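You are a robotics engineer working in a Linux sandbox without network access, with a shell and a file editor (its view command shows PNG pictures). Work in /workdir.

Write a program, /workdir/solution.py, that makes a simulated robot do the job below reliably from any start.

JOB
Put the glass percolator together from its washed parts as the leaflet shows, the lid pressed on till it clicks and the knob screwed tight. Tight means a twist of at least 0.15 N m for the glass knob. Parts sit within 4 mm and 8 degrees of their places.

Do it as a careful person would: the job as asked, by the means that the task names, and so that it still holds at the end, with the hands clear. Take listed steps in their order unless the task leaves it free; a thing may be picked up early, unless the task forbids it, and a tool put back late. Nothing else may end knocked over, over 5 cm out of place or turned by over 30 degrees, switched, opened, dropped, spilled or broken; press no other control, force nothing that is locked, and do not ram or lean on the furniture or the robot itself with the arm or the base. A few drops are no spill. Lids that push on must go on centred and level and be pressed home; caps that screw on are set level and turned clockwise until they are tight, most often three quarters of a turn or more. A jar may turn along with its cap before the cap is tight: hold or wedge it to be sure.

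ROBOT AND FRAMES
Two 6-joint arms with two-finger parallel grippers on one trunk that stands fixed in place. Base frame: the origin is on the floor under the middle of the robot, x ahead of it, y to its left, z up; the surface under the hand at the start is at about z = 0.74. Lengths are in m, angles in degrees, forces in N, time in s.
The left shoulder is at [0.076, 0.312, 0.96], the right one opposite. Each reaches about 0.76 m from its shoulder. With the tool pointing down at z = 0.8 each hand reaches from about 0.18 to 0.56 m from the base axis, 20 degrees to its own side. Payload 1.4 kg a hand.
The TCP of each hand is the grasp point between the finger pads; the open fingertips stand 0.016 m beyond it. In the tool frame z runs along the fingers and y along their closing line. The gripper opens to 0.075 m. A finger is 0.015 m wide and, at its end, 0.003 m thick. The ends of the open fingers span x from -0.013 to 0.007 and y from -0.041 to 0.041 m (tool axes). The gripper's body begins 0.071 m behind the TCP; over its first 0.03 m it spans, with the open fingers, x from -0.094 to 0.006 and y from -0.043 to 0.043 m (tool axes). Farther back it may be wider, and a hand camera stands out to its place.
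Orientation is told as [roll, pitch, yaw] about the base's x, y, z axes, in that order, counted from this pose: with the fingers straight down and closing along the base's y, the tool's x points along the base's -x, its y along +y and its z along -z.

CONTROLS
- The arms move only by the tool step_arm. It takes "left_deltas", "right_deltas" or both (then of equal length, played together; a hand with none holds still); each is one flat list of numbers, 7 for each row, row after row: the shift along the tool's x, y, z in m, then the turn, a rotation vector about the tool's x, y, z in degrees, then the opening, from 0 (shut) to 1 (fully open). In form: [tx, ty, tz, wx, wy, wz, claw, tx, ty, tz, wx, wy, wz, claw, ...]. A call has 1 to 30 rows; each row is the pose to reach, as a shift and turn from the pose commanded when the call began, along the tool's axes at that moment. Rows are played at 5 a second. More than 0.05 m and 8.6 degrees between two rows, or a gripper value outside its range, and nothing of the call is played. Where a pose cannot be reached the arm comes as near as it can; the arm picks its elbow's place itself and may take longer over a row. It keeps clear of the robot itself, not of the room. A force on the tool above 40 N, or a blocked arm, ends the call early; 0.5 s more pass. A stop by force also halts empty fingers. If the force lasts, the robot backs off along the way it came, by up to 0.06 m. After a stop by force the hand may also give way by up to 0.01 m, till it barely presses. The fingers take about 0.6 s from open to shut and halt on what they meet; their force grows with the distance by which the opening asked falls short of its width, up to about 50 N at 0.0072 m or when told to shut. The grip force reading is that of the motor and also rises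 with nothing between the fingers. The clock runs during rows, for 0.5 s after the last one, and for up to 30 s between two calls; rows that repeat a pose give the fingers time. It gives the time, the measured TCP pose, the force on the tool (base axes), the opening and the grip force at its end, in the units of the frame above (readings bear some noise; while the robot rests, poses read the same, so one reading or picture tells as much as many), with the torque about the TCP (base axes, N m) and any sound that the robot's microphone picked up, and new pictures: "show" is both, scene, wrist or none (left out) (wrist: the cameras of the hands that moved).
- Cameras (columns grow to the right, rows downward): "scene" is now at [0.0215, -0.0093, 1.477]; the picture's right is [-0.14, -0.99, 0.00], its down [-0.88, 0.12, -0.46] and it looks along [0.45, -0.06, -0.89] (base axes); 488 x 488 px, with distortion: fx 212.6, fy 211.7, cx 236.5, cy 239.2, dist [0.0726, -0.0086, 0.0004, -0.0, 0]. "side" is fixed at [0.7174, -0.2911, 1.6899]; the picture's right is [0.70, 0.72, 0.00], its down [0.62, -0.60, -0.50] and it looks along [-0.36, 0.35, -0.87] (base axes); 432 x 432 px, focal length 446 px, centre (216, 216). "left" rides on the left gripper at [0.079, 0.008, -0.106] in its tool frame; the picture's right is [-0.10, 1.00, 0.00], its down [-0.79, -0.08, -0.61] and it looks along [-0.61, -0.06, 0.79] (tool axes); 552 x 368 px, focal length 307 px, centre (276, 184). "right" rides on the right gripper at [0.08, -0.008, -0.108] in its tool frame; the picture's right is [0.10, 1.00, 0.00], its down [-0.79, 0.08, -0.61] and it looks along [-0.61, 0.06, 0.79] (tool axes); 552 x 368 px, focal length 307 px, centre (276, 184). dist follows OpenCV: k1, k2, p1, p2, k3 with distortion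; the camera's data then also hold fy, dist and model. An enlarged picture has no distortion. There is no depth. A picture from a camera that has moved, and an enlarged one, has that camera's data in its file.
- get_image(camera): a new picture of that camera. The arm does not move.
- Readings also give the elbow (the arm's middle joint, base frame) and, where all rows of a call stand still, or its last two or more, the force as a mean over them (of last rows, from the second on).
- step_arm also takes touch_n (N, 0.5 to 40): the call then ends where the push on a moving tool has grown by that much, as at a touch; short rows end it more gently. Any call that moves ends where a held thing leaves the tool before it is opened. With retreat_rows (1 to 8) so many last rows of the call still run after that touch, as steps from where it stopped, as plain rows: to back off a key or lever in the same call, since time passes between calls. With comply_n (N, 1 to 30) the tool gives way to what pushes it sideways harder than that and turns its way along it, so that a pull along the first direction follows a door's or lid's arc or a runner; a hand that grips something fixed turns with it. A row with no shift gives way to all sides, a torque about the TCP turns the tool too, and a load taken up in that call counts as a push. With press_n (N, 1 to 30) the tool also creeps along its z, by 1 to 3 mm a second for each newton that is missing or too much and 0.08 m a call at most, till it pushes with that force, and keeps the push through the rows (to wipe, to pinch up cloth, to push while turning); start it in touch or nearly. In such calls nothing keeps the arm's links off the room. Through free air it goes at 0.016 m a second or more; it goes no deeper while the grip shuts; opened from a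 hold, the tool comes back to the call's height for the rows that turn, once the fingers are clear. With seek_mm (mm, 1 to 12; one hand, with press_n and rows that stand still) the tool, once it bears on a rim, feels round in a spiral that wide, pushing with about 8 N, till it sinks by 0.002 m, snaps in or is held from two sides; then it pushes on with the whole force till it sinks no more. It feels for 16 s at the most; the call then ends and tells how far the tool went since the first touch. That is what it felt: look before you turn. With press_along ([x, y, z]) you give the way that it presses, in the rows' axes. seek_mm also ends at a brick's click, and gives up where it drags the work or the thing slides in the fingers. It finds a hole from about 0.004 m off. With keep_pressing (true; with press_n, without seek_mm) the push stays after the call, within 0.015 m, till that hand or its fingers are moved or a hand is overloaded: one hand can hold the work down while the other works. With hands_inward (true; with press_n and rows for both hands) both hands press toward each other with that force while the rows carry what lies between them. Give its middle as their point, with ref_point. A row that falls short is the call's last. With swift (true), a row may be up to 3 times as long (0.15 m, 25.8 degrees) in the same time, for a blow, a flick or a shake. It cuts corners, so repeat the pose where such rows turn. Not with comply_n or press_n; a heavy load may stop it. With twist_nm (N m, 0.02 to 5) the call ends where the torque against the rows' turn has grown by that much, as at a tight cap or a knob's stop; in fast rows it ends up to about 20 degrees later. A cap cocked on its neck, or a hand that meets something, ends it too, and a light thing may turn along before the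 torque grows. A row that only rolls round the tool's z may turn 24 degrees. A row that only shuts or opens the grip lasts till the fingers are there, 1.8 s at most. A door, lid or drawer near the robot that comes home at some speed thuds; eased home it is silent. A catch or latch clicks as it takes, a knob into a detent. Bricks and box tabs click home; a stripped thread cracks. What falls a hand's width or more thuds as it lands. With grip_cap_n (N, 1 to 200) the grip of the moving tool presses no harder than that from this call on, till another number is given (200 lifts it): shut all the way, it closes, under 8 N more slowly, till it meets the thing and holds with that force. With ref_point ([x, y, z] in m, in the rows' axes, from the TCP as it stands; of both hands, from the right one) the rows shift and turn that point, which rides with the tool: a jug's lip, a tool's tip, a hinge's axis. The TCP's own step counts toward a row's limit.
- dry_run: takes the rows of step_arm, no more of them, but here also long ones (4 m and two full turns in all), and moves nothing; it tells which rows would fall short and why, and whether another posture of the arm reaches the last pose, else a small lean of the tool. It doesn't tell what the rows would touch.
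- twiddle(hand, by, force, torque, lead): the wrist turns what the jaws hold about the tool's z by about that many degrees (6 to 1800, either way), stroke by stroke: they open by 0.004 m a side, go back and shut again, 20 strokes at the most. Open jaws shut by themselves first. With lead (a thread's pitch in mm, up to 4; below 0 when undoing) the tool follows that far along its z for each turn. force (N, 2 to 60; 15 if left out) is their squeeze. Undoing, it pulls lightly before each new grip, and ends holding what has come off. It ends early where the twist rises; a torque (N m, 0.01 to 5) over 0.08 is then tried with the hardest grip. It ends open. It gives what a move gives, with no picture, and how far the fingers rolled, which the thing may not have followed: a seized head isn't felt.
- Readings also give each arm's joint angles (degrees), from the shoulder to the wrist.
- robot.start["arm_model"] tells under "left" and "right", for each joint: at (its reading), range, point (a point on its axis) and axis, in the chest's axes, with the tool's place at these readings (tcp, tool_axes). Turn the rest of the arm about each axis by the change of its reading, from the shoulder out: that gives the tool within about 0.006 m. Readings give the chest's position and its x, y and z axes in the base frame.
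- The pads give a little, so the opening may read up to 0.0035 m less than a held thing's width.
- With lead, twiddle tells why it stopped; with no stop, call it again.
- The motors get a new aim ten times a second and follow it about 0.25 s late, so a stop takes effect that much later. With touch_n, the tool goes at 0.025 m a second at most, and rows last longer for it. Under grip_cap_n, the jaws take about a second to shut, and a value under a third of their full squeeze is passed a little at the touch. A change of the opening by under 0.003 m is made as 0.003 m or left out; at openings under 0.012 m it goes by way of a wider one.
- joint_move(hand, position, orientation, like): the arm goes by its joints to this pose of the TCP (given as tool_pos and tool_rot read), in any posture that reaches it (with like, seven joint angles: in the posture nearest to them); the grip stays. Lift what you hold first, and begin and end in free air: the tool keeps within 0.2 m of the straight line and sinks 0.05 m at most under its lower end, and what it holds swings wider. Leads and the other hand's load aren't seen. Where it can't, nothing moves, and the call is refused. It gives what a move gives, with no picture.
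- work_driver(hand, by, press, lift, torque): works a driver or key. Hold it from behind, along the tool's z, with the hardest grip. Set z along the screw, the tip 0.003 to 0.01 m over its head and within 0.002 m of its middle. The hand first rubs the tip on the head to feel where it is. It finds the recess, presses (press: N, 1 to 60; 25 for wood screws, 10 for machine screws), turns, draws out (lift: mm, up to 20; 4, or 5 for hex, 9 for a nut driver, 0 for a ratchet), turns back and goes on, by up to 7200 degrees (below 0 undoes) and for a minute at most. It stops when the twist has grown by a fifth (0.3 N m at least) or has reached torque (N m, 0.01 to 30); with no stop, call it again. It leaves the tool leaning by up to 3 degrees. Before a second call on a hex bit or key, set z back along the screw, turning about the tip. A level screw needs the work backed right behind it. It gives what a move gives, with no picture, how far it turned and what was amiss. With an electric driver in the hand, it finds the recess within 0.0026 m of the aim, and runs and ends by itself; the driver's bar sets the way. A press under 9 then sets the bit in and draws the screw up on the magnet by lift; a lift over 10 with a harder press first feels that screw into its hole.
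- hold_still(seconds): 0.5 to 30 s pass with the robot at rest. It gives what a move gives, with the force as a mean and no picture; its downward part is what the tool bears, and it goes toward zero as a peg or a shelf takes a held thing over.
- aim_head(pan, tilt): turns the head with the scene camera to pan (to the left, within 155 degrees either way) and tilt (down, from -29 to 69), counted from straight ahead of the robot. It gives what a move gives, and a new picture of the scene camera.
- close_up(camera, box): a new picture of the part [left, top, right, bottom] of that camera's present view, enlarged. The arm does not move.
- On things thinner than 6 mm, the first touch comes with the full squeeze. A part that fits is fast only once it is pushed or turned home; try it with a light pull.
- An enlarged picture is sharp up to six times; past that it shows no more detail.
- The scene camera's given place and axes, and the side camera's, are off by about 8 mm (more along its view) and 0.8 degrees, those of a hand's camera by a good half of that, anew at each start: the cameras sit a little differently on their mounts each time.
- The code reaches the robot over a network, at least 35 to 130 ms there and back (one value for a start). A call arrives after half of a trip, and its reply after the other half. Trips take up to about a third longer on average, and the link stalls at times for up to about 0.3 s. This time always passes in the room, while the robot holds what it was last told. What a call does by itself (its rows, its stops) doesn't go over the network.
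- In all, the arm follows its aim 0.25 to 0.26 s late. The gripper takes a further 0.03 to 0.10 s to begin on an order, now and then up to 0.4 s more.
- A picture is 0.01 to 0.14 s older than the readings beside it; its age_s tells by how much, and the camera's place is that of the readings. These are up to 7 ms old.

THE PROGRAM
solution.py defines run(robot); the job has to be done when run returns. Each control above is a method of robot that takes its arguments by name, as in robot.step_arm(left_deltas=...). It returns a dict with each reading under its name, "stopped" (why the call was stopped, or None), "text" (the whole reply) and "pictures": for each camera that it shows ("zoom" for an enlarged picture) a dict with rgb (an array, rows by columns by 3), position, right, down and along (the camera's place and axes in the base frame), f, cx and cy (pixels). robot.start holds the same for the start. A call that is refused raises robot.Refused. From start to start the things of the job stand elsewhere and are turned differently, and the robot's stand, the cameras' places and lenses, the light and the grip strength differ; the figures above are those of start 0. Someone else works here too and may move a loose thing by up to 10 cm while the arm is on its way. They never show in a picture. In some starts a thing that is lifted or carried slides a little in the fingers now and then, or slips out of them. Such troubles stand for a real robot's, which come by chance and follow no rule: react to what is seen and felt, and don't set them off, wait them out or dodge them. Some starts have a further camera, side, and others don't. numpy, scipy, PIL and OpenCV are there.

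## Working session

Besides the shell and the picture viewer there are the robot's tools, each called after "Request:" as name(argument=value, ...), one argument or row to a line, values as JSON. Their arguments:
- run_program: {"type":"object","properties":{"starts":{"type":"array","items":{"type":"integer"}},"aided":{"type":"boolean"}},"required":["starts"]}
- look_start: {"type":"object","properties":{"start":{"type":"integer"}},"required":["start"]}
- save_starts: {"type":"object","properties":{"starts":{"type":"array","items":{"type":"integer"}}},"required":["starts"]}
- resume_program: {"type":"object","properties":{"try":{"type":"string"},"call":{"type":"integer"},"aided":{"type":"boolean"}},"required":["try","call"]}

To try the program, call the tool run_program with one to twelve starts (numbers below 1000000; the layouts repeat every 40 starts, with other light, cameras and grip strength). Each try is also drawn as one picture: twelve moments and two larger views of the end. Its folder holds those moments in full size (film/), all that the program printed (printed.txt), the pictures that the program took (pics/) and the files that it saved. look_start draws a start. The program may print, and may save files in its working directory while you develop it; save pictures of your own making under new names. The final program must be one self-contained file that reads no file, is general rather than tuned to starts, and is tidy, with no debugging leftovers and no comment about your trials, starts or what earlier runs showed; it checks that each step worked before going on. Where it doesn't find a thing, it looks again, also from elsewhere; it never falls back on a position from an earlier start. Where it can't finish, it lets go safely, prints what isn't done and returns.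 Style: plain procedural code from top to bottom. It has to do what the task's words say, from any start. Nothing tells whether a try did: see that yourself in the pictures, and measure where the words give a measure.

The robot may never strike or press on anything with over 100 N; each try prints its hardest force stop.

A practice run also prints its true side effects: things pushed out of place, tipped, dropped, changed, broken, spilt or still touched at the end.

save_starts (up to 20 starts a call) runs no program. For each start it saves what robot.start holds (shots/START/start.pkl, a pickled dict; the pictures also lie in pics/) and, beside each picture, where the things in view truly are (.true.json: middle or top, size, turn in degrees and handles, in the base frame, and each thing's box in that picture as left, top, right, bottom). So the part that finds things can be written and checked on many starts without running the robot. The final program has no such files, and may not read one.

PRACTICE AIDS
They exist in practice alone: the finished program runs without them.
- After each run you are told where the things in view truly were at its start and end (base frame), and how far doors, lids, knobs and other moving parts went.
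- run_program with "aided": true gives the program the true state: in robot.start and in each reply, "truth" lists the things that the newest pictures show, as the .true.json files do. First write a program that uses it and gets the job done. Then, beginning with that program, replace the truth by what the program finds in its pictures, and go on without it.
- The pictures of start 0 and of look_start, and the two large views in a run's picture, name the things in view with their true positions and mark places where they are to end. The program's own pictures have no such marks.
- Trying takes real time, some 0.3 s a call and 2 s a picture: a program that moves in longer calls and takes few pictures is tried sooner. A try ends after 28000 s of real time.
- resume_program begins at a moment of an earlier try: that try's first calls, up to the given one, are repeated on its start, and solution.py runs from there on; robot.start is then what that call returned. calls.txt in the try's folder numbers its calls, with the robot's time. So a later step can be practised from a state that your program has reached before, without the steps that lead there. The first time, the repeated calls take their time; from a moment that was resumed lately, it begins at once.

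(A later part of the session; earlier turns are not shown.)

```bash
cd /workdir; cat src/c_plan.py src/e_eye.py
```

```text
# ---------------------------------------------------------------- keeping clear

# Balls (x, y, z, radius in mm, tool frame) that fill one finger, y counted from its pad, and the hand.
FINGER_BALLS = np.array([[-10, 2, 12, 4], [-3, 2, 12, 4], [3, 2, 12, 4], [0, 4, 0, 7], [-10, 4, 0, 7], [-19, 4, 0, 7],
                         [-3, 7, -18, 10], [-18, 7, -18, 10], [-33, 7, -18, 10], [-8, 11, -42, 14], [-32, 11, -42, 14],
                         [-56, 11, -42, 14], [-82, 12, -55, 13]]) / 1000
HAND_BALLS = np.array([[x, y, -82, 25] for x in (-73, -44, -15) for y in (-25, 25)]
                      + [[-44, 0, -120, 35], [-44, 0, -160, 35], [10, 0, -110, 12], [45, 0, -110, 12], [83, 0, -116, 22]]) / 1000
PLATFORM = np.array([[-0.2, -0.43, 0.798], [0.155, 0.43, 0.848]])
BOARD = np.array([[-0.085, -0.032, 0], [0.085, 0.032, 0.014]])
BLOCKS = 0.05


def body_balls(arm, q, gap, held=None):
    """Centres and radii of the balls that fill the hand, what it holds, and the arm from the elbow on."""
    pose, _, points = forward(arm, q)
    finger = FINGER_BALLS + [0, gap / 2, 0, 0]
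    own = np.vstack([finger, finger * [1, -1, 1, 1], HAND_BALLS] + ([] if held is None else [held]))
    wrist, elbow, bend = carry(pose, np.array([[-0.044, 0, -0.165]]))[..., 0, :], points[..., 2, :], points[..., 3, :]
    links = [wrist + (points[..., 4, :] - wrist) * share for share in (0, 0.9, 1.8)]
    links += [bend + (elbow - bend) * share for share in (0, 0.25, 0.5, 0.75)]
    return np.concatenate([carry(pose, own[:, :3]), np.stack(links, -2)], -2), np.r_[own[:, 3], np.full(len(links), 0.04)]


def part_balls(name, pose):
    """Balls that fill a part at this pose."""
    radius, height = SIZE[name]
    size = min(height / 2, radius, 0.008)
    rim = [[*(level(a)[:2] * (radius - size)), size, size] for a in range(0, 360, 30)]
    balls = np.array(rim + [[0, 0, z, size] for z in np.arange(size, height, 0.015)])
    return np.c_[carry(pose, balls[:, :3]), balls[:, 3]]


def posts(world, skip=()):
    """What stands on the table, as upright cylinders: x, y, radius and the height of the top."""
    out = [[0.0, 0.0, 0.0, 0.0]]
    for name, pose in world["parts"].items():
        radius, height = SIZE[name]
        if name in skip:
            continue
        if name == POT:
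            top = 0.181 if KNOB in world["stack"] else 0.158 if LID in world["stack"] else 0.147
            out += [[*pose[:2, 3], radius, pose[2, 3] + 0.142], [*pose[:2, 3], 0.02, pose[2, 3] + top]]
        elif name == STEM and pose[2, 2] > 0.9:
            out += [[*pose[:2, 3], 0.008, pose[2, 3] + height], [*pose[:2, 3], radius, pose[2, 3] + 0.015]]
        else:
            ends = carry(pose, np.outer(np.linspace(0, height, 5), UP))
            out += [[x, y, radius, z + radius * np.hypot(*pose[:2, 2])] for x, y, z in ends[0 if pose[2, 2] < 0.9 else 4:]]
    if POT in world["parts"]:
        pot = world["parts"][POT]
        for reach, radius, top in ((0.06, 0.012, 0.122), (0.082, 0.014, 0.122), (-0.06, 0.014, 0.135)):
            out.append([*carry(pot, np.array([reach, 0, 0]))[:2], radius, TABLE + top])
    return np.array(out)


def box_corners(box):
    return box[np.indices((2, 2, 2)).reshape(3, -1).T, np.arange(3)]


def box_distance(points, low, high):
    beyond = np.maximum(low - points, points - high)
    return np.linalg.norm(np.maximum(beyond, 0), axis=-1) + np.minimum(beyond.max(-1), 0)


def post_distance(points, stand):
    aside = np.linalg.norm(points[..., None, :2] - stand[:, :2], axis=-1) - stand[:, 2]
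    above = points[..., None, 2] - stand[:, 3]
    return (np.hypot(np.maximum(aside, 0), np.maximum(above, 0)) + np.minimum(np.maximum(aside, above), 0)).min(-1)


def clearance(world, arm, q, gap, held=None, skip=(), mind_other=False):
    """For each set of joint angles the least distance to the things on the table and to the robot itself."""
    centres, radii = body_balls(arm, q, gap, held)
    other, own = arm["other"], carry(np.linalg.inv(arm["drift"]), centres)
    trunk = np.array([[0, 0, 0.05, 1.6], [*arm["base"][:2], 0.047, 1.01], [*other["base"][:2], 0.05, 1.25]])
    room = np.minimum(post_distance(own, trunk), box_distance(own, *PLATFORM)) - world["margin"]
    room = np.minimum(room, post_distance(centres, posts(world, skip)))
    for pose, low, high in world["boxes"]:
        room = np.minimum(room, box_distance(carry(np.linalg.inv(pose), centres), low, high))
    # The table is no hindrance to the fingers and what they hold.
    rest = np.r_[np.zeros(2 * len(FINGER_BALLS)), np.ones(len(HAND_BALLS)), np.zeros(0 if held is None else len(held)), np.ones(7)]
    room = np.minimum(room, centres[..., 2] - TABLE + 0.04 * (1 - rest))
    if world["board"] is not None:
        on_board = any(world["parts"][name][2, 3] > TABLE + 0.01 for name in skip if name in world["parts"])
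        above = box_distance(carry(np.linalg.inv(world["board"]), centres), *BOARD)
        room = np.minimum(room, above + 0.04 * (1 - rest) * on_board)
    if mind_other:
        far, far_radii = (x[2 * len(FINGER_BALLS) - 1:] for x in body_balls(other, joints(other), other["gap"]))
        room = np.minimum(room, (np.linalg.norm(centres[..., None, :] - far, axis=-1) - far_radii - 0.02).min(-1))
    return (room - radii).min(-1)


def crowding(room):
    """The cost of having only so much room."""
    return np.where(room > -0.004, (np.maximum(0.02 - room, 0) / 0.008) ** 2, np.inf)


def load(arm):
    return None if arm["held"] is None else part_balls(arm["held"], arm["grasp"])


def raised(arm, q, heights, reaches):
    """Postures above this one: at each height, and drawn in to each reach."""
    pose = forward(arm, q)[0]
    out = pose[:3, 3] - arm["base"]
    goals = [frame(pose[:3, :3], np.r_[arm["base"][:2] + out[:2] * min(1, reach / np.hypot(*out[:2])), max(z, pose[2, 3])])
             for z in heights for reach in reaches]
    return inverse(arm, np.array(goals), q)[0]


def travel(world, arm, goal, gap=None, skip=()):
    """Move to these joint angles by the shortest of some ways that keeps clear of everything."""
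    gap = arm["gap"] if gap is None else gap
    width = arm["opening"] if arm["held"] else max(gap, arm["opening"])
    start = joints(arm)
    heights, reaches = (0.82, 0.87, 0.92, 0.97, 1.02, 1.06), (0.8, 0.42, 0.3)
    ups, downs = raised(arm, start, heights, reaches), raised(arm, goal, heights, reaches)
    ways = [[start, start, goal, goal]] + [[start, a, b, goal] for a, b in zip(ups, downs)]
    ways += [[start, a, goal, goal] for a in ups] + [[start, start, b, goal] for b in downs]
    ways = np.array(ways)
    samples = np.concatenate([np.linspace(ways[:, k], ways[:, k + 1], n) for k, n in enumerate((8, 24, 8))])
    tips = forward(arm, samples)[0][..., :3, 3]
    length = np.linalg.norm(np.diff(tips, axis=0), axis=-1).sum(0)
    best, best_cost = None, np.inf
    for k in np.argsort(length):
        if length[k] > best_cost:
            break
        room = clearance(world, arm, samples[:, k], width, load(arm), skip, True)
        ends = [room[i] + 0.25 * np.linalg.norm(tips[:, k] - tips[i, k], axis=1) for i in (0, -1)]
        lack = np.maximum(np.minimum(np.minimum(*ends), 0.035) - room, 0).max()
        if length[k] + 40 * lack < best_cost:
            best, best_cost, best_lack = ways[k], length[k] + 40 * lack, lack
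    if best_lack > 0.025:
        raise Trouble("there is no clear way for the %s arm" % arm["hand"])
    glide(arm, best[1:], gap)


def park(world, arm):
    """Fold the arm away to its own side, out of the head camera's view."""
    side = 1 if arm["hand"] == "left" else -1
    goal = frame(attitude(75 * side, 0), np.r_[(arm["base"] + 0.2 * level(75 * side))[:2], 0.99])
    q = inverse(arm, goal)[0]
    if np.abs(q - joints(arm)).max() > 8:
        travel(world, arm, q)



# ---------------------------------------------------------------- seeing with the hands

def snap(arm, points, margin):
    """An enlarged picture from the hand's camera that takes in these points and so much round them."""
    lens, size, tool = arm["lens"], arm["lens"]["size"], tool_pose(arm)
    uv, depth = project(dict(lens, camera=tool @ arm["mount"]), points)
    pad = margin * lens["f"] / max(depth.min(), 0.05)
    low, high = np.clip(uv.min(0) - pad, 0, size), np.clip(uv.max(0) + pad, 0, size)
    half = size * np.clip(((high - low) / size).max(), 0.17, 0.99) / 2
    middle = np.clip((low + high) / 2, half, size - half)
    reply = arm["robot"].close_up(camera=arm["hand"], box=np.r_[middle - half, middle + half].tolist())
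    return hand_picture(reply["pictures"]["zoom"], arm)


def finger_model(gap):
    edges = []
    for corners in both_fingers(FINGER_OUTLINE, gap):
        for a, b in zip(corners, corners[1:]):
            points = np.linspace(a, b, int(np.linalg.norm(b - a) ** 0.7) + 3)[1:-1]
            edges.append(np.c_[points, np.tile(np.r_[unit(b - a), 0, 0], (len(points), 1))])
    return model([0, 0, 0, 0], *edges)


def find_mount(arm):
    """Find where the camera truly sits on the hand from the outlines of the fingers. Gives how well they fit."""
    mounts = []
    for gap in (0.025, 0.06):
        set_gap(arm, gap)
        fingers, tool = finger_model(arm["opening"]), tool_pose(arm)
        pic = snap(arm, carry(tool, fingers["at"]), 0.01)
        pic["hulls"], pic["free"][:] = (), True
        pose = locate(fingers, [tool], pic, 0.012, 0.01, 8, tilt=0.4)[0]
        pose, score, _ = fit(fingers, pose, [pic], (0.004, 0.004, 0.004, 0.3, 0.3, 0.3), tool, (3, 2, 2))
        mounts.append((score, np.linalg.inv(pose) @ pic["camera"]))
    score, mount = max(mounts, key=lambda x: x[0])
    if score > 0.4:
        arm["mount"] = mount
    return score


def error_effect(arm, q, at):
    """How each of the arm's errors shifts a point that rides with the tool (mm) and tilts it (degrees)."""
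    _, axes, points = forward(arm, q)
    effect = jacobian(np.vstack([axes, np.eye(3)[:2]]), np.vstack([points, arm["base"], arm["base"]]), at)
    return np.c_[np.vstack([1000 * effect[:3], np.degrees(effect[3:5])]), np.eye(5, 3)]


def believe(arm, error, doubt):
    rot = turn(np.radians(np.r_[error[6:8], 0]))
    arm["error"], arm["doubt"] = error, doubt
    arm["drift"] = frame(rot, arm["base"] - rot @ arm["base"] + error[8:] / 1000)


def correct(arm, effect, miss, noise):
    """One step of a Kalman filter on the arm's errors. A miss that is far too large is left out."""
    spread = effect @ arm["doubt"] @ effect.T + noise
    use = np.abs(miss) < 3.5 * np.sqrt(np.diag(spread))
    use[:2] = use[:2].all()
    gain = arm["doubt"] @ effect[use].T @ np.linalg.inv(spread[use][:, use])
    believe(arm, arm["error"] + gain @ miss[use], arm["doubt"] - gain @ effect[use] @ arm["doubt"])


def ready_arm(arm):
    """What is known before the arm has seen anything: it sags, and its hand is turned more than it is shifted."""
    shot = arm["robot"].start["pictures"][arm["hand"]]
    arm["lens"] = {"f": shot["f"], "centre": np.array([shot["cx"], shot["cy"]]), "size": np.array(shot["rgb"].shape[1::-1], float)}
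    arm["mount"] = np.linalg.inv(tool_pose(arm)) @ camera_of(shot)
    arm["error"][7] = -1.0
    arm["doubt"] = np.diag(np.square([0.7, 0.3, 0.3, 2.0, 1.3, 2.0, 0.25, 0.5, 25, 25, 15]))
    at = np.r_[arm["base"][:2] * 0.7 + [0.36, 0], 0.8]
    effect = error_effect(arm, inverse(arm, frame(attitude(0, -20), at))[0], at)[:3]
    correct(arm, effect, [0, 0, -3.7] - effect @ arm["error"], np.diag(np.square([16, 16, 4])))
    arm["at first"] = arm["error"], arm["doubt"]


def distrust(arm):
    """A thing is not where the hand looked. It may have been moved, or so may one that the arm has learnt from."""
    error, doubt = arm["at first"]
    believe(arm, (arm["error"] + error) / 2, doubt)


def unsure(arm, at):
    """How far aside from a known point of the table the hand may truly be."""
    effect = error_effect(arm, joints(arm), at)[:2]
    return 0.012 + 2.3 * np.sqrt(np.linalg.eigvalsh(effect @ arm["doubt"] @ effect.T).max()) / 1000


def learn(arm, seen, cov, known, within=3):
    """Correct the arm's errors by a thing that is known to stand upright there, within so many mm.
    Gives its pose as seen after that."""
    in_tool = np.linalg.inv(tool_pose(arm)) @ seen
    miss = np.r_[1000 * (known - seen[:3, 3]), np.degrees(np.cross(seen[:3, 2], UP)[:2])]
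    scale = np.r_[1000, 1000, 1000, np.degrees([1, 1])]
    noise = 4 * cov[:5, :5] * np.outer(scale, scale) + np.diag(np.square([within, within, 0.8, 0.35, 0.35]))
    arm["doubt"] = arm["doubt"] + np.diag(np.square([0, 0, 0, 0.08, 0.08, 0.08, 0, 0, 0.4, 0.4, 0.2]))
    correct(arm, error_effect(arm, joints(arm), seen[:3, 3]), miss, noise)
    return tool_pose(arm) @ in_tool
```

```bash
cd /workdir; cat src/g_pick.py
```

```text
# ---------------------------------------------------------------- taking a part

# The part's width where it is gripped, how high above its underside the fingertips go, and the squeeze in N.
GRIP = {STEM: (0.0078, 0.095, 30), SPRING: (0.013, 0.004, 10), COLLAR: (0.020, 0.0015, 20), BASKET: (0.0124, 0.024, 30),
        FILTER: (0.021, 0.006, 20), PLATE: (0.0176, 0.004, 20), LID: (0.028, 0.0195, 40), RING: (0.0045, -0.005, 12),
        KNOB: (0.038, 0.004, 30)}
GOOD = {POT: 0.42, STEM: 0.3, SPRING: 0.25, COLLAR: 0.45, BASKET: 0.45, FILTER: 0.55, PLATE: 0.45, LID: 0.45, RING: 0.55, KNOB: 0.35}
# For a part that has tipped over: the tilts at which it rests, where along its axis it is gripped and its width there,
# and from how far askew it falls into the next better rest.
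TIPPED = {STEM: ((100,), 0.095, 0.0078, 22), SPRING: ((90,), 0.009, 0.013, 15), COLLAR: ((90,), 0.0045, 0.020, 45),
          BASKET: ((90, 180), 0.018, 0.060, 28), FILTER: ((131, 180), 0.001, 0.053, 65),
          PLATE: ((148, 180), 0.001, 0.059, 72), RING: ((24,), 0, 0.0045, 90), KNOB: ((90, 180), 0.010, 0.038, 25)}
PAD, TIP = np.array([-0.001, 0, 0.011]), FINGER_OUTLINE[2] * [1, 0, 1] / 1000
RING_WALL = 0.0174
POT_BODY = np.array([[0.046, 0], [0.046, 0.13], [0, 0.13]])
YAWS = np.arange(-105, 106, 15.0)


def standing(pose):
    return pose[2, 2] > 0.8


def heart(name):
    """The point on the part's axis round which the most of it lies."""
    return UP * min(SIZE[name][1] / 2, 0.018)


def lowest(name, rot):
    """How far the part reaches down from its origin when it is turned like this."""
    profile = MODELS[name]["profile"] if name != SPRING else np.array([[0.0065, 0], [0.0065, 0.018]])
    return (profile @ [-np.hypot(*rot[:2, 2]), rot[2, 2]]).min()


def resting(name, at, yaw, tilt):
    """The pose of a part that rests with its heart over that point and its top tilted toward that yaw."""
    rot = Rotation.from_euler("yz", [tilt, yaw], degrees=True).as_matrix()
    return frame(rot, at - np.r_[(rot @ heart(name))[:2], lowest(name, rot)])


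def foot(name, pose, yaw=0.0):
    """The point that a grip of the part is reckoned from: the middle of its underside, if it stands."""
    ground = pose[2, 3] + lowest(name, pose[:3, :3])
    if name == RING:
        # On its blocks the ring has room beneath it. It is gripped a little inside of its wall's middle,
        # so that it can only tip toward the far side.
        wall = pose[2, 3] - RING_WALL * level(yaw - 90) @ pose[:3, 2]
        ground = -np.inf if ground > TABLE + 0.016 else ground - 0.0005
        return np.r_[(pose[:3, 3] + 0.001 * level(yaw + 90))[:2], max(wall, ground - GRIP[name][1])]
    if standing(pose) or name not in TIPPED:
        return pose[:3, 3]
    at = carry(pose, UP * TIPPED[name][1])
    return np.r_[at[:2], max(at[2] - 0.007, ground + 0.0015) - GRIP[name][1]]


def grip_pose(name, at, yaw, pitch):
    """The tool's pose that grips the part when it stands at that point."""
    rot = attitude(yaw, pitch)
    pos = at - rot @ (PAD + [0.002, RING_WALL, 0] if name == RING else PAD)
    pos[..., 2] = at[..., 2] + GRIP[name][1] - (rot[..., 2, :] @ FINGER_OUTLINE[1:3].T / 1000).min(-1)
    return frame(rot, pos)


def wide_gap(name, stands=True):
    return GRIP[name][0] + (0.014 if name in (BASKET, RING) else 0.02) if stands else min(TIPPED[name][2] + 0.02, FULL_GAP)


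def stand_off(name, at):
    """From where the hand comes to a part: from above, and from the front where the part is close to the robot."""
    return UP * (0.06 if name == STEM else 0.045) + level(0) * np.clip(0.26 - at[..., :1], 0, 0.04)


def postures(world, arm, goals, away, gap, skip):
    """Joint angles for these tool poses, and a cost for each: it has to be reached, also so far away, with room round it."""
    shape, cost = goals.shape[:-2], np.full(goals.shape[:-2], np.inf)
    q, high = np.zeros(shape + (6,)), np.zeros(shape + (6,))
    ok = np.hypot(*np.moveaxis(carry(goals, np.array([[-0.044, 0, -0.17]]))[..., 0, :2] - arm["base"][:2], -1, 0)) < 0.6
    for poses, out in ((goals, q), (shifted(goals, away), high)):
        if ok.any():
            out[ok], miss = inverse(arm, poses[ok], None if out is q else q[ok])
            ok[ok] = miss < 0.001
    if ok.any():
        room = np.minimum(clearance(world, arm, q[ok], gap, None, skip), clearance(world, arm, high[ok], gap, None, skip))
        straight = np.maximum(ELBOW[0] + 18 - np.minimum(q[ok][:, 2], high[ok][:, 2]), 0)
        cost[ok] = np.abs(q[ok][:, 5]) / 100 + (straight / 9) ** 2 + crowding(room)
    return q, cost


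def vantage(world, arm, goals, points, aside, gap):
    """Joint angles from which the hand's camera takes in these points and so much round them, with few of them behind
    the hand or the pot: for the first of these tool poses that will do, or for one that is farther back or leans less."""
    poses, cost = [], []
    for rank, goal in enumerate(goals):
        for back in (0, 0.025, 0.05, 0.08):
            for lean in (0, 10, 20):
                poses.append(frame(turn(goal[:3, 1] * np.radians(lean)) @ goal[:3, :3], goal[:3, 3] - back * np.cross(goal[:3, 1], UP)))
                cost.append(rank / len(goals) + back / 0.06 + lean / 15)
    q, miss = inverse(arm, np.array(poses))
    around = (points[:, None] + aside * level(np.arange(0, 360, 90))).reshape(-1, 3)
    own = [carry(arm["grasp"], MODELS[arm["held"]]["at"])] if arm["held"] else []
    hulls = [ConvexHull(corners).equations for corners in hand_bodies(gap) + own]
    for k, pose in enumerate(poses):
        uv = project(dict(arm["lens"], camera=pose @ arm["mount"]), around)[0]
        hidden = np.any([behind_hull(planes, carry(np.linalg.inv(pose), points), arm["mount"][:3, 3]) for planes in hulls], 0)
        if POT in world["parts"]:
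            pot = world["parts"][POT][:3, 3]
            hidden |= behind_solid(POT_BODY, points - pot, carry(pose, arm["mount"][:3, 3]) - pot)
        cost[k] += min(np.maximum(np.maximum(-uv, uv - arm["lens"]["size"]), 0).max() / 15, 20) + 12 * hidden.mean() ** 2
    cost += np.minimum(crowding(clearance(world, arm, q, gap, load(arm))), 50) + 1000 * (miss > 0.002)
    if cost.min() > 50:
        raise Trouble("the %s hand has no room to look" % arm["hand"])
    return q[cost.argmin()]


def spun(pose, step):
    return [pose @ frame(turn(UP * np.radians(angle)), np.zeros(3)) for angle in range(0, 360, step)]


def look(arm, name, pose, aside, solids=()):
    """Find the part near that pose in a new picture. Gives its pose, the share of it that was found, and the covariance."""
    m = MODELS[name]
    pic = snap(arm, carry(pose, m["at"][m["at"][:, 2] > 0.1] if name == POT else m["at"]), aside + 0.003)
    pic["solids"] = solids
    if name == SPRING:
        return locate(m, spun(pose, 30), pic, aside, aside, spin=20)
    found = locate(m, [pose], pic, aside, aside)
    if aside > 0.01 and found[1] < GOOD[name] + 0.15:
        middle = carry(pose, m["at"].mean(0))
        rots = turn(level(np.arange(0, 360, 45)) * np.radians(4))
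        again = locate(m, frame(rots, middle - rots @ middle) @ pose, pic, aside, aside, 8)
        return max(found, again, key=lambda x: x[1])
    # Of two fits that are about as good, the one that is nearer to what was expected is kept.
    near = fit(m, pose, [pic], (0.01, 0.01, 0.01, 6, 6, 0.01), reaches=(4, 3, 2, 2))
    return near if near[1] > found[1] - 0.05 else found


def look_tipped(arm, name, at, aside):
    """Find the part near that point where it may have tipped over, at any angle."""
    pic = snap(arm, at[None] + heart(name), aside + max(SIZE[name]))
    poses = [resting(name, at, yaw, tilt) for tilt in TIPPED[name][0]
             for yaw in range(0, 180 if name == SPRING else 360, 360 if tilt == 180 else 5 if name == STEM else 10)]
    if name == SPRING:
        return locate(MODELS[name], [each for pose in poses for each in spun(pose, 90)], pic, aside, 0, 10, spin=30)
    return locate(MODELS[name], poses, pic, aside, 0, 12)


def reach(arm, goal, **options):
    """Move the tool in a straight line to that pose, or as near to it as the joints allow."""
    now = tool_pose(arm)
    share = np.linspace(0, 1, 2 + int(np.linalg.norm(goal[:3, 3] - now[:3, 3]) / 0.012))[1:, None]
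    line = frame(turn(share * turn_of(goal[:3, :3] @ now[:3, :3].T)) @ now[:3, :3], now[:3, 3] + share * (goal[:3, 3] - now[:3, 3]))
    path, miss = inverse(arm, line, joints(arm), 1.0)
    if miss.max() > 0.015:
        raise Trouble("the %s hand does not reach so far" % arm["hand"])
    glide(arm, path, **options)


def rise(arm, by, **options):
    reach(arm, shifted(tool_pose(arm), UP * by), **options)


def settle(arm, point, goal, aside, deep):
    """Bring a point that rides with the tool to the goal, within so much aside and so much in height."""
    for _ in range(3):
        miss = goal - carry(tool_pose(arm), point)
        if np.hypot(*miss[:2]) < aside and abs(miss[2]) < deep:
            break
        tolerance = np.array([aside * 80, deep * 110, 9, aside * 150, 9, 9])
        creep(arm, way_to(arm, point, goal, [0, 1, 3]), tolerance)


def check_grip(arm):
    """See how the part lies in the fingers."""
    name = arm["held"]
    if arm["opening"] < GRIP[name][0] * 0.6 - 0.002:
        raise Trouble("the %s is not in the fingers" % name)
    pose, score, _ = look(arm, name, tool_pose(arm) @ arm["grasp"], 0.004)
    if score < GOOD[name] + 0.08:
        pose, score, _ = max((pose, score, _), look(arm, name, tool_pose(arm) @ arm["grasp"], 0.02), key=lambda x: x[1])
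    if score < GOOD[name] * 0.7:
        raise Trouble("the %s is not to be seen in the fingers" % name)
    arm["grasp"] = np.linalg.inv(tool_pose(arm)) @ pose


def on_table(arm, name, pose):
    """A fit that puts the part well under the table's top has the wrong scale: bring it up along the line of sight."""
    under = TABLE - pose[2, 3] - lowest(name, pose[:3, :3])
    sight = carry(pose, heart(name)) - carry(tool_pose(arm), arm["mount"][:3, 3])
    return shifted(pose, sight * under / sight[2]) if under > 0.011 else pose


def sight(world, arm, name):
    """Find the part from where the hand is about to take it, and note where it stands or lies."""
    pose, rough = world["parts"][name], name in world["rough"]
    aside = unsure(arm, pose[:3, 3]) + 0.008 * rough
    seen, score, cov = look(arm, name, pose, aside)
    if name in TIPPED and score < GOOD[name] + 0.2 * rough:
        at = carry(pose, heart(name))
        tipped = look_tipped(arm, name, np.r_[at[:2], rests_on(world, None, at)], aside)
        seen, score, cov = tipped if tipped[1] > score + 0.03 else (seen, score, cov)
    if score < GOOD[name]:
        world["not at"].append((name, pose[:3, 3]))
        del world["parts"][name]
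        distrust(arm)
        raise Trouble("the %s is not where it was" % name)
    if min(seen[2, 2], pose[2, 2]) > 0.98:
        seen = learn(arm, seen, cov, pose[:3, 3], 12 if rough else 3)
    world["parts"][name] = on_table(arm, name, seen)
    world["rough"].discard(name)
    return world["parts"][name]


def sight_again(arm, name, pose):
    """Find the part from close by. Near the robot its platform may hide half of it."""
    seen, score, _ = look(arm, name, pose, 0.006)
    if score < GOOD[name] + 0.15:
        wider = look(arm, name, pose, 0.015)
        seen, score, _ = wider if wider[1] > score + 0.03 else (seen, score, _)
    if score < GOOD[name] * (0.85 if pose[0, 3] > 0.24 else 0.5):
        raise Trouble("the %s is not under the hand" % name)
    return on_table(arm, name, seen)


def grip(arm, name, pose):
    """Shut the fingers on the part that is at this pose. They draw it to their middle."""
    set_gap(arm, 0, grip_cap_n=GRIP[name][2])
    send(arm, [arm["aim"]] * 3)
    grasp = np.linalg.inv(tool_pose(arm)) @ pose
    centring = RING_WALL * (name == RING) - carry(grasp, UP * (GRIP[name][1] + 0.006))[1]
    arm["held"], arm["grasp"] = name, shifted(grasp, [0, centring, 0])


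def pick(world, arm, name, yaw, pitch):
    """Take the part and lift it. Gives False, with nothing touched, if it turns out to lie otherwise than was thought,
    or too far away."""
    before = world["parts"][name]
    at, gap = foot(name, before, yaw), wide_gap(name, standing(before))
    above = shifted(grip_pose(name, at, yaw, pitch), stand_off(name, at))
    points, wider = carry(before, MODELS[name]["at"][::9]), min(gap + 0.015, FULL_GAP)
    world["failed"].append((arm["hand"], yaw, pitch))
    travel(world, arm, vantage(world, arm, [above], points, unsure(arm, at) / 2, wider), wider)
    seen = sight(world, arm, name)
    if standing(seen) != standing(before) or not standing(seen) and angle_between(seen[:3, 2], before[:3, 2]) > 30:
        world["failed"].pop()
        return False
    if 0.25 < np.hypot(*seen[:2, 2]) and not standing(seen):
        yaw += (heading(seen[:3, 2]) - yaw + 90) % 180 - 90
    goal = grip_pose(name, foot(name, seen, yaw), yaw, pitch)
    if inverse(arm, goal, joints(arm), 1.0)[1] > 0.002:
        return False
    above = shifted(goal, stand_off(name, at))
    if np.linalg.norm(above - tool_pose(arm)) > 0.2 or np.hypot(*(above - tool_pose(arm))[:2, 3]) > 0.015:
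        reach(arm, above)
    for height in (SIZE[name][1] - GRIP[name][1] + 0.005 if standing(seen) else 0.02, 0):
        goal = shifted(grip_pose(name, foot(name, seen, yaw), yaw, pitch), UP * height)
        reach(arm, goal, gap=gap, pace=0.5, free=height > 0)
        if height == 0:
            settle(arm, PAD, carry(goal, PAD), 0.001, 0.003)
        seen = sight_again(arm, name, seen)
    goal = grip_pose(name, foot(name, seen, yaw), yaw, pitch)
    settle(arm, PAD, carry(goal, PAD), 0.001 if name == RING else 0.0015, 0.0015)
    grip(arm, name, seen)
    del world["parts"][name]
    world["not at"], world["over pot"] = [], None
    rise(arm, 0.015, pace=0.5)
    reach(arm, shifted(goal, stand_off(name, at)))
    check_grip(arm)
    world["failed"] = []
    return True


def let_go(arm, gap):
    set_gap(arm, gap)
    arm["held"] = None


def put_down(world, arm, at, yaw, pitch):
    """Set the held part on the table at that point."""
    name, rot = arm["held"], attitude(yaw, pitch)
    axis = rot @ arm["grasp"][:3, 2]
    if abs(axis[2]) > 0.8:
        askew = turn_of(swing(axis, UP * np.sign(axis[2])))
        rot = turn(askew * min(1, np.radians(5) / np.linalg.norm(askew))) @ rot
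    held = frame(rot, np.zeros(3)) @ arm["grasp"]
    low = min(held[2, 3] + lowest(name, held[:3, :3]), (FINGER_OUTLINE @ rot[2]).min() / 1000)
    goal = frame(rot, at - np.r_[carry(held, heart(name))[:2], low])
    travel(world, arm, inverse(arm, shifted(goal, UP * 0.03))[0])
    reach(arm, shifted(goal, UP * -0.003), pace=0.3, free=False)
    note("down", name)
    held = tool_pose(arm) @ arm["grasp"]
    let_go(arm, min(arm["opening"] + (0.014 if name in (BASKET, RING) else 0.02), FULL_GAP))
    tilt = min(angle_between(held[:3, 2], way) for way in ((UP, -UP) if name in (SPRING, COLLAR) else (UP,)))
    rest = 0 if name not in TIPPED or tilt < TIPPED[name][3] + 10 else TIPPED[name][0][0]
    world["parts"][name] = resting(name, np.r_[carry(held, heart(name))[:2], TABLE], heading(held[:3, 2]), rest)
    world["rough"].add(name)
    world["over pot"] = None
    rise(arm, max(0.04, TABLE + max(SIZE[name]) + 0.035 - tool_pose(arm)[2, 3]), pace=0.5)
```

```bash
cd /workdir; cat src/h_place.py src/i_knob.py
```

```text
# ---------------------------------------------------------------- setting a part in its place

STEM_TOP, NECK_TOP = 0.146, 0.157
# Heights above the table: of what the part has to go over, and of its underside when it is let go and when seated.
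PLACE = {STEM: (0.132, 0.005, 0.004), SPRING: (STEM_TOP, 0.075, 0.062), COLLAR: (STEM_TOP, 0.083, 0.080),
         BASKET: (STEM_TOP, 0.092, 0.089), FILTER: (STEM_TOP, 0.098, 0.091), PLATE: (STEM_TOP, 0.127, 0.125),
         LID: (STEM_TOP, 0.127, 0.125), RING: (0.163, 0.161, 0.143), KNOB: (NECK_TOP, 0.1535, 0.147)}
# These have room at first, and have to be lined up only at this height: with the pot's floor, the basket's tube, the pot's rim.
NARROWS = {STEM: 0.03, FILTER: 0.125, LID: SIZE[POT][1]}
THREADED = (SPRING, COLLAR, BASKET, FILTER, PLATE)
HOVER, RING_BIAS, RING_FORK = 0.007, 0.001, 0.0315
# How the ring may catch on the lid's neck: its tilt, and how far it hangs out to its low side.
RING_SLANTS = (15, 0), (23, 0), (31, 0.002), (33, 0.008), (34, 0.0135)


def release_height(name, pitch):
    """How low the part can be brought before it is let go, without the fingers meeting the pot's rim."""
    loose = PLACE[name][1]
    if name in (LID, RING, KNOB):
        return loose
    corners = both_fingers(np.array([FINGER_BODIES[0][4:], FINGER_WAIST, FINGER_BODIES[1][4:5] + FINGER_BODIES[1][6:]]), GRIP[name][0] + 0.008)[0]
    edges = np.vstack([np.linspace(corners[0, 1], corners[1, 1]), np.linspace(corners[1, 1], corners[2, 1]),
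                       np.linspace(corners[0, 3], corners[1, 3]), np.linspace(corners[1, 3], corners[2, 3])])
    points = carry(grip_pose(name, np.array([0, 0, loose]), 0, pitch), edges / 1000)
    return loose + max(0, 0.134 - points[np.hypot(*points[:, :2].T) > 0.04, 2].min())


def best_place(world, arm, name, pitch):
    """The best yaw to set the part into the pot with, and its cost."""
    pot = world["parts"][POT][:3, 3]
    yaws = heading(pot - arm["base"]) + YAWS
    entry, loose = PLACE[name][0], release_height(name, pitch)
    goals = grip_pose(name, pot + UP * loose, yaws, pitch)
    cost = postures(world, arm, goals, UP * (entry + 0.025 - loose), GRIP[name][0] + 0.006, (POT, name))[1]
    return yaws[cost.argmin()], cost.min()


def stack_solids(world, pot, skip=None):
    return [(MODELS[POT]["profile"], pot)] + [(MODELS[name]["profile"], pot @ pose) for name, pose in world["stack"].items()
                                              if name not in (skip, SPRING)]


def held_solid(arm):
    return [(MODELS[arm["held"]]["profile"], tool_pose(arm) @ arm["grasp"])] if arm["held"] not in (None, SPRING) else []


def see_pot(world, arm, aside):
    """Find the pot in the hand's camera by its rim, or by its lid once that is on."""
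    known, lift = world["parts"][POT], UP * PLACE[LID][2]
    name = LID if LID in world["stack"] else POT
    solids = held_solid(arm) + [(MODELS[part]["profile"], known @ pose) for part, pose in world["stack"].items() if part in (RING, KNOB)]
    for window in (aside, aside + 0.012):
        seen, score, cov = look(arm, name, shifted(known, lift) if name == LID else known, window, solids)
        if score > GOOD[name]:
            break
    else:
        distrust(arm)
        raise Trouble("the pot is not where it was")
    lever = np.eye(6)
    if name == POT:
        lever[:3, 3:] = np.cross(np.eye(3), -lift)
        seen = seen @ upright(lift)
    if aside > 0.01:
        seen = learn(arm, seen, lever @ cov @ lever.T, known[:3, 3] + lift)
    world["parts"][POT] = frame(known[:3, :3], seen[:3, 3] - lift)


def come_to_pot(world, arm, goals, gap=None):
    """Move to one of these tool poses, or near it, and find the pot from there."""
    top = world["parts"][POT][:3, 3] + UP * SIZE[POT][1]
    rim = top + SIZE[POT][0] * level(np.arange(0, 360, 15))
    travel(world, arm, vantage(world, arm, goals, rim, unsure(arm, top) / 2, gap or arm["opening"]), gap)
    if arm["held"]:
        check_grip(arm)
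    see_pot(world, arm, unsure(arm, top))


def see_stacked(world, arm, name, slack, above=0.0):
    """Measure how a part stands in the pot: in its seat, or up to so much above it. Gives the share of it that was found."""
    pot, m = world["parts"][POT], MODELS[name]
    pose = pot @ world["stack"][name]
    points = carry(pose, m["at"][m["at"][:, 2] > 0.1] if name == STEM else m["at"])
    pic = snap(arm, np.vstack([points, points + UP * above]), 0.006)
    pic["solids"] = stack_solids(world, pot, name) + held_solid(arm)
    guesses = [pose] + [shifted(pose, pic["camera"][:3, :2] @ shift * project(pic, pose[:3, 3])[1] / pic["f"])
                        for _, shift in slide(m, pose, pic, 40)]
    guesses += [shifted(pose, UP * height) for height in np.arange(0.004, above, 0.004)]
    guesses = [each for guess in guesses for each in spun(guess, 90 if name == SPRING else 360)]
    pose, score, _ = max((fit(m, guess, [pic], slack, pot @ upright(UP * PLACE[name][2]) if above == 0 else guess) for guess in guesses),
                         key=lambda x: x[1])
    if score > 0.2:
        world["stack"][name] = np.linalg.inv(pot) @ pose
    return score


def see_stem(world, arm):
    return see_stacked(world, arm, STEM, (0.001, 0.001, 0.0004, 0.7, 0.7, 0.01))


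def check_seat(world, arm, name, yaw, pitch):
    """See whether a part has slid down the stem to its seat. One that hangs above it is taken hold of, to be set anew.
    Gives whether it was to be seen."""
    seat = PLACE[name][2]
    score = see_stacked(world, arm, name, (0.0015, 0.0015, 0.004, 3, 3, 20 if name == SPRING else 0.01), STEM_TOP - seat + 0.004)
    pose = world["parts"][POT] @ world["stack"][name]
    if score > GOOD[name] + 0.1 * (name == SPRING) and world["stack"][name][2, 3] > max(seat + 0.004, release_height(name, pitch) - 0.003):
        goal = grip_pose(name, pose[:3, 3], yaw, pitch)
        reach(arm, frame(goal[:3, :3], np.r_[goal[:2, 3], tool_pose(arm)[2, 3]]), gap=GRIP[name][0] + 0.008, pace=0.5)
        reach(arm, goal, pace=0.3, free=False)
        grip(arm, name, pose)
        del world["stack"][name]
        raise Trouble("the %s hangs above its seat" % name)
    world["stack"][name] = upright(UP * seat)
    return score > GOOD[name]


def target(world, name, height):
    """The point at that height on the axis that the part has to follow, and the way of that axis."""
    guide = world["parts"][POT] @ (world["stack"][STEM] if name in THREADED else np.eye(4))
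    return carry(guide, UP * (world["parts"][POT][2, 3] + height - guide[2, 3])), guide[:3, 2]


def hold_at(arm, at, axis, yaw):
    """The tool's pose that holds the part's underside at that point, along that axis."""
    if arm["held"] == RING:
        axis = turn(level(yaw) * np.radians(-4)) @ axis
    held = tool_pose(arm) @ arm["grasp"]
    rot = swing(held[:3, 2], axis) @ tool_pose(arm)[:3, :3]
    rot = turn(axis * np.radians((yaw - heading(rot[:, 1]) + 270) % 360 - 180)) @ rot
    return frame(rot, at - rot @ arm["grasp"][:3, 3])


def line_up(world, arm, name, yaw, entry):
    """Bring the part over its place, so that a turn of the shoulder alone will thread it on at that height."""
    enough = {STEM: 0.002, LID: 0.0008, KNOB: 0.0009}.get(name, 0.0006)
    reach(arm, hold_at(arm, *target(world, name, entry + HOVER), yaw), pace=0.5)
    for _ in range(10):
        if name != STEM:
            # Deep in the pot, the stem is seen through glass, which bends its outline.
            check_grip(arm)
        see_pot(world, arm, 0.005)
        at, axis = target(world, name, entry)
        if name == RING:
            # Squeezed at its wall and seen at a slant, the ring looks nearer than it is.
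            at = at - RING_BIAS * level(yaw)
        held = tool_pose(arm) @ arm["grasp"]
        step = way_to(arm, arm["grasp"][:3, 3], at, [0, 1, 3])
        miss = np.abs(step[[0, 3]] * [0.0075, 0.0043]).max()
        note("line", name, step=step[[0, 1, 3]], miss=miss * 1000, q=arm["q"])
        if held[2, 3] < at[2] + 0.002 or angle_between(held[:3, 2], axis) > (8 if name == RING else 3.5):
            rise(arm, 0.012, pace=0.5)
            reach(arm, hold_at(arm, *target(world, name, entry + HOVER), yaw), pace=0.3)
        elif miss < enough:
            return
        else:
            creep(arm, step * [1, 0, 1, 1, 1, 1], np.array([0.04, 9, 9, 0.09, 9, 9]))
    if miss > enough + 0.001:
        raise Trouble("the %s cannot be lined up" % name)


def height_of(world, arm):
    """How high the held part's underside is above the pot's."""
    return (tool_pose(arm) @ arm["grasp"])[2, 3] - world["parts"][POT][2, 3]


def sink(world, arm, height):
    """Lower the held part to that height by the shoulder alone, pressing with a few newtons at most. Did it get there?"""
    start = arm["q"] + arm["sag"]
    name = arm["held"]
    step = way_to(arm, arm["grasp"][:3, 3], target(world, name, height)[0], [0, 1, 3])[1]
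    shoulder = np.eye(6)[1]
    for lead in (0.7, 1.0, 1.3, 1.6):
        aims = [start + shoulder * (lead * arm["friction"][1] + share * step) for share in (0.3, 0.6, 0.8, 1, 1, 1)]
        send(arm, aims[0 if lead < 1 else 3:])
        if height_of(world, arm) < height + 0.002:
            break
    send(arm, [arm["q"] + arm["sag"]])
    return height_of(world, arm) < height + 0.003


def press_lid(arm):
    """Press the lid down, harder step by step, till it clicks."""
    middle = carry(arm["grasp"], UP * 0.025)
    for force in (6, 10, 14, 17, 20, 23, 26, 29):
        press(arm, middle, force)
        if "snap" in arm["heard"] or "click" in arm["heard"]:
            break
    press(arm, middle, 0)
    note("pressed", LID, force=force)
    if "snap" not in arm["heard"] and "click" not in arm["heard"]:
        raise Trouble("the lid does not click")


def see_knob(world, arm):
    """How far the knob stands above its seat, or None where it does not stand level on the lid."""
    score = see_stacked(world, arm, KNOB, (0.001, 0.001, 0.004, 4, 4, 0.01), 0.01)
    knob, world["stack"][KNOB] = world["stack"][KNOB], upright(UP * PLACE[KNOB][2])
    return knob[2, 3] - PLACE[KNOB][2] if score > GOOD[KNOB] and angle_between(knob[:3, 2], UP) < 8 else None


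def see_ring(world, arm):
    """Find the ring flat on the lid or caught aslant on its neck. Gives its pose from the pot's foot, along the
    base's axes, and the share of it that was found."""
    pot, m = world["parts"][POT][:3, 3], MODELS[RING]
    pic = snap(arm, pot[None] + UP * 0.15, 0.036)
    pic["solids"] = stack_solids(world, world["parts"][POT], RING)
    flat = fit(m, upright(pot + UP * PLACE[RING][2]), [pic], (0.0015, 0.0015, 0.0008, 1.5, 1.5, 0.01))
    guesses = [frame(turn(level(way + 90) * np.radians(tilt)), pot + UP * 0.1517 + aside * level(way))
               for way in range(0, 360, 20) for tilt, aside in RING_SLANTS]
    caught = max([fit(m, guess, [pic], (0.002, 0.002, 0.004, 6, 6, 0.01)) for guess in guesses]
                 + [locate(m, guesses, pic, 0.006, 0, 12)], key=lambda x: x[1])
    note("ring", RING, flat=flat[1], caught=caught[1], at=(caught[0][:3, 3] - pot) * 1000, tilt_=np.degrees(caught[0][:2, 2]))
    pose, score, _ = flat if flat[1] > caught[1] - 0.05 else caught
    return shifted(pose, -pot), score


def turn_across(world, arm, way, gap):
    """Turn the hand above the lid so that its fingers close along that way, as nearly as they can. Gives the tool's turn."""
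    pot = world["parts"][POT][:3, 3]
    yaws, pitches = heading(pot - arm["base"]) + YAWS, PLACE_PITCHES[:, None]
    rots = attitude(yaws, pitches)
    q, cost = postures(world, arm, frame(rots, pot + UP * 0.18 - rots @ TIP), UP * -0.035, gap, (POT,))
    cost += 8 * (level(yaws) @ way) ** 2 + slant_cost(pitches)
    if cost.min() == np.inf:
        raise Trouble("the hand has no room above the lid")
    best = np.unravel_index(cost.argmin(), cost.shape)
    travel(world, arm, q[best], gap)
    see_pot(world, arm, 0.008)
    return rots[best]


def push_ring(world, arm, high):
    """Push the ring down the neck with a fingertip on either side of it, beginning on its highest point."""
    out = unit(high * [1, 1, 0])
    rot = turn_across(world, arm, out, RING_FORK)
    pot = world["parts"][POT][:3, 3]
    start = pot + out * min(high @ out - RING_WALL + 0.001, 0) + UP * (max(high[2], NECK_TOP) + 0.004)
    reach(arm, frame(rot, start - rot @ TIP), pace=0.5)
    see_pot(world, arm, 0.004)
    start, pot = start + world["parts"][POT][:3, 3] - pot, world["parts"][POT][:3, 3]
    settle(arm, TIP, start, 0.0007, 0.003)
    if np.hypot(*(start - pot)[:2]) > 0.001:
        reach(arm, frame(rot, pot + UP * (NECK_TOP + 0.001) - rot @ TIP), pace=0.3, free=False)
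        settle(arm, TIP, pot + UP * (NECK_TOP + 0.001), 0.0007, 0.003)
    note("fork", RING, off=1000 * (carry(tool_pose(arm), TIP) - pot), askew=np.degrees(np.arccos(abs(rot[:, 1] @ out))))
    reach(arm, frame(rot, pot + UP * 0.146 - rot @ TIP), pace=0.3, free=False)
    note("forked", RING, off=1000 * (carry(tool_pose(arm), TIP) - pot))
    rise(arm, 0.025, pace=0.5)


def take_ring(world, arm, ring, high):
    """Take the ring by the highest point of its wall."""
    rot = turn_across(world, arm, unit(ring[:3, 2] * [1, 1, 0]), wide_gap(RING))
    pot = world["parts"][POT][:3, 3]
    at = pot + np.r_[high[:2], max(high[2] - 0.006, NECK_TOP + 0.001)]
    for height in (0.01, 0):
        reach(arm, frame(rot, at + UP * height - rot @ TIP), pace=0.3)
        settle(arm, TIP, at + UP * height, 0.001, 0.001 + height)
    set_gap(arm, 0, grip_cap_n=GRIP[RING][2])
    arm["held"], arm["grasp"] = RING, np.linalg.inv(tool_pose(arm)) @ shifted(ring, pot)


def seat_ring(world, arm, yaw, pitch):
    """See to it that the ring lies flat on the lid. Gives whether it is on the lid at all."""
    for _ in range(6):
        for aside in (0, 35, -35):
            rot = attitude(yaw + aside, pitch)
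            travel(world, arm, inverse(arm, frame(rot, world["parts"][POT][:3, 3] + UP * 0.19 - rot @ TIP))[0], 0.05)
            see_pot(world, arm, 0.005)
            ring, score = see_ring(world, arm)
            if score > 0.4:
                break
        else:
            return False
        if ring[2, 3] < PLACE[RING][2] + 0.002:
            return True
        high = carry(ring, UP * SIZE[RING][1]) + RING_WALL * unit(UP - ring[:3, 2] * ring[2, 2] + 1e-9)
        if np.hypot(*ring[:2, 3]) > 0.005:
            take_ring(world, arm, ring, high)
            raise Trouble("the ring hangs beside the lid's neck")
        push_ring(world, arm, high)
    raise Trouble("the ring does not go down")


def held_pitch(arm):
    """The hand's pitch when the part that it holds is upright."""
    return np.degrees(np.arctan2(arm["grasp"][0, 2], -arm["grasp"][2, 2]))


def viewpoint(world, arm, name):
    """The yaw and pitch at which this hand works best on the part in the pot."""
    places = [best_place(world, arm, name, pitch) for pitch in PLACE_PITCHES]
    k = (np.array(places)[:, 1] + slant_cost(PLACE_PITCHES)).argmin()
    return places[k][0], PLACE_PITCHES[k]


def in_place(world, arm, name):
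    """See with the hand, which is above the pot, whether the part is where it belongs."""
    if name == STEM:
        return see_stem(world, arm) > 0.25
    if name == KNOB:
        return see_knob(world, arm) is not None
    yaw, pitch = viewpoint(world, arm, name)
    return seat_ring(world, arm, yaw, pitch) if name == RING else check_seat(world, arm, name, yaw, pitch)


def place(world, arm, name):
    """Set the held part in its place and let it go."""
    world["over pot"], pitch = name, held_pitch(arm)
    yaw = best_place(world, arm, name, pitch)[0]
    entry, loose, seat = PLACE[name][0], release_height(name, pitch), PLACE[name][2]
    aside = level(yaw + 90) * (SIZE[name][0] + 0.015) * (1 if arm["hand"] == "left" else -1)
    above = world["parts"][POT][:3, 3] + UP * (entry + 0.025)
    come_to_pot(world, arm, [hold_at(arm, above + side * aside, UP, yaw) for side in (1, -1, 0)])
    if name in THREADED:
        see_stem(world, arm)
    above = target(world, name, entry + 0.02)
    reach(arm, hold_at(arm, *above, yaw), pace=0.7)
    if name in NARROWS:
        check_grip(arm)
        settle(arm, arm["grasp"][:3, 3], above[0], 0.0015, 0.01)
        entry = NARROWS[name]
    if name == RING:
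        # The finger inside the ring comes down on the lid's neck.
        loose = NECK_TOP + (tool_pose(arm) @ arm["grasp"])[2, 3] - carry(tool_pose(arm), FINGER_OUTLINE / 1000)[:, 2].min()
        entry = loose + 0.001
    line_up(world, arm, name, yaw, entry)
    arm["heard"] = ""
    entered = sink(world, arm, max(entry - 0.006, loose))
    note("entered", name, ok=entered)
    if entered and loose < entry - 0.006:
        reach(arm, hold_at(arm, *target(world, name, loose), yaw), pace=0.3, free=False)
    note("lowered", name)
    if not entered or height_of(world, arm) > loose + 0.015:
        raise Trouble("the %s does not go on" % name)
    if name == LID:
        press_lid(arm)
    let_go(arm, GRIP[name][0] + 0.008)
    world["stack"][name] = upright(UP * seat)
    rise(arm, 0.03 + max(STEM_TOP - loose - GRIP[name][1], 0), pace=0.5)
    note("released", name)
    see_pot(world, arm, 0.004)
    if name in THREADED:
        see_stem(world, arm)
        check_seat(world, arm, name, yaw, pitch)
    elif name != LID and not in_place(world, arm, name):
        del world["stack"][name]
        raise Trouble("the %s is not in its place" % name)


# ---------------------------------------------------------------- screwing the knob tight

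TIGHT, MOST_TURN = 0.15, 1700
LIGHT_PRESS, HARD_PRESS = 16, 27


def twist(arm, by, force):
    """Turn the held knob clockwise about the vertical while pressing on it. Gives the torque that this took."""
    start, middle = tool_pose(arm), carry(arm["grasp"], UP * 0.01)
    centre = carry(start, middle)
    turns = turn(np.outer(np.radians(np.linspace(0, by, 4)[1:]), -UP))
    shove(arm, frame(turns, centre - turns @ centre) @ start, middle, force)
    now, reply = tool_pose(arm), arm["reply"]
    lever = now[:3, 3] - carry(now, middle)
    return (reply[arm["hand"] + "_torque"] + np.cross(lever, reply.get(arm["hand"] + "_mean force", arm["force"])))[2]


def grip_knob(world, arm, yaw, pitch):
    """Turn the open hand round the knob to that yaw and grip it."""
    height = PLACE[KNOB][1] - 0.002
    now = heading(tool_pose(arm)[:3, 1]) - 90
    yaws = np.linspace(yaw + (now - yaw + 180) % 360 - 180, yaw, 8)
    glide(arm, inverse(arm, grip_pose(KNOB, world["parts"][POT][:3, 3] + UP * (height + 0.003), yaws, pitch), joints(arm), 1.0)[0], pace=0.8)
    see_pot(world, arm, 0.006)
    at = world["parts"][POT][:3, 3] + UP * height
    settle(arm, PAD, carry(grip_pose(KNOB, at, yaw, pitch), PAD), 0.001, 0.0012)
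    set_gap(arm, 0, grip_cap_n=200)
    send(arm, [arm["aim"]] * 2)
    if arm["opening"] < GRIP[KNOB][0] - 0.007:
        raise Trouble("the knob is not in the fingers")
    arm["grasp"] = np.linalg.inv(tool_pose(arm)) @ upright(at)


def best_stroke(world):
    """The arm and pitch that turn the knob best, and the yaws between which they can."""
    at, strokes = world["parts"][POT][:3, 3] + UP * PLACE[KNOB][1], []
    for arm in world["arms"].values():
        yaws = heading(at - arm["base"]) + YAWS
        for pitch in (-10, -16, -22, -28, -34):
            cost = postures(world, arm, grip_pose(KNOB, at, yaws, pitch), UP * 0.02, wide_gap(KNOB), (POT, KNOB))[1]
            cost += retry_cost(world, arm, yaws, pitch)
            strokes += [(cost[k:k + steps + 1].max() + 6 / steps - pitch / 20, arm, pitch, yaws[k + steps], yaws[k])
                        for steps in (8, 6, 4, 2) for k in range(len(yaws) - steps)]
    best = min(strokes, key=lambda x: x[0])
    if best[0] == np.inf:
        raise Trouble("the hand has no room to turn the knob")
    return best[1:]


def stroke(arm, by, idle, stiff):
    """Turn the knob by up to so much, step by step, and note the torque of each step as idle or as stiff.
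    While the knob is stiff it is pressed hard, so that lid and pot stay put. Gives True once it is tight."""
    force = 0
    while by > 0:
        want, step = (HARD_PRESS, 6.0) if stiff else (LIGHT_PRESS, 12.0)
        if force != want:
            force = want
            press(arm, PAD, force)
        torque = twist(arm, step, force)
        extra = torque - np.median(idle) if len(idle) > 4 else 0.0
        note("twist", KNOB, by=by, torque=torque, extra=extra, force=force)
        by -= step
        if extra > 0.08:
            stiff.append(extra)
        else:
            idle.append(torque)
            stiff.clear()
        if len(stiff) > 3 and np.mean(stiff[-3:]) > TIGHT + 0.05 or len(stiff) > 9 and np.mean(np.sort(stiff)[-4:]) > TIGHT:
            return True
    return False


def screw_knob(world):
    """Run the knob down stroke by stroke till it is tight."""
    arm, pitch, first, last = best_stroke(world)
    note("stroke", KNOB, left=arm["hand"] == "left", pitch=pitch, first=first, last=last)
    world["failed"].append((arm["hand"], (first + last) / 2, pitch))
    park(world, arm["other"])
    at = world["parts"][POT][:3, 3] + UP * PLACE[KNOB][1]
    come_to_pot(world, arm, [grip_pose(KNOB, at + UP * 0.035, (first + last) / 2, pitch)], wide_gap(KNOB))
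    for height in (0.035, 0.004):
        reach(arm, grip_pose(KNOB, world["parts"][POT][:3, 3] + UP * (PLACE[KNOB][1] + height), (first + last) / 2, pitch), pace=0.5)
    idle, stiff, tight = arm["idle"], arm["stiff"], False
    for _ in range(int(MOST_TURN / (first - last))):
        grip_knob(world, arm, first, pitch)
        tight = stroke(arm, first - last, idle, stiff)
        press(arm, PAD, 0)
        set_gap(arm, wide_gap(KNOB))
        if tight or len(stiff) > 30:
            break
    rise(arm, 0.035, pace=0.5)
    if not tight:
        raise Trouble("the knob does not get tight")
    see_pot(world, arm, 0.006)
    above = see_knob(world, arm)
    note("tight", KNOB)
    if above is not None and above > 0.002:
        stiff.clear()
        raise Trouble("the knob is stiff before it is down")
```

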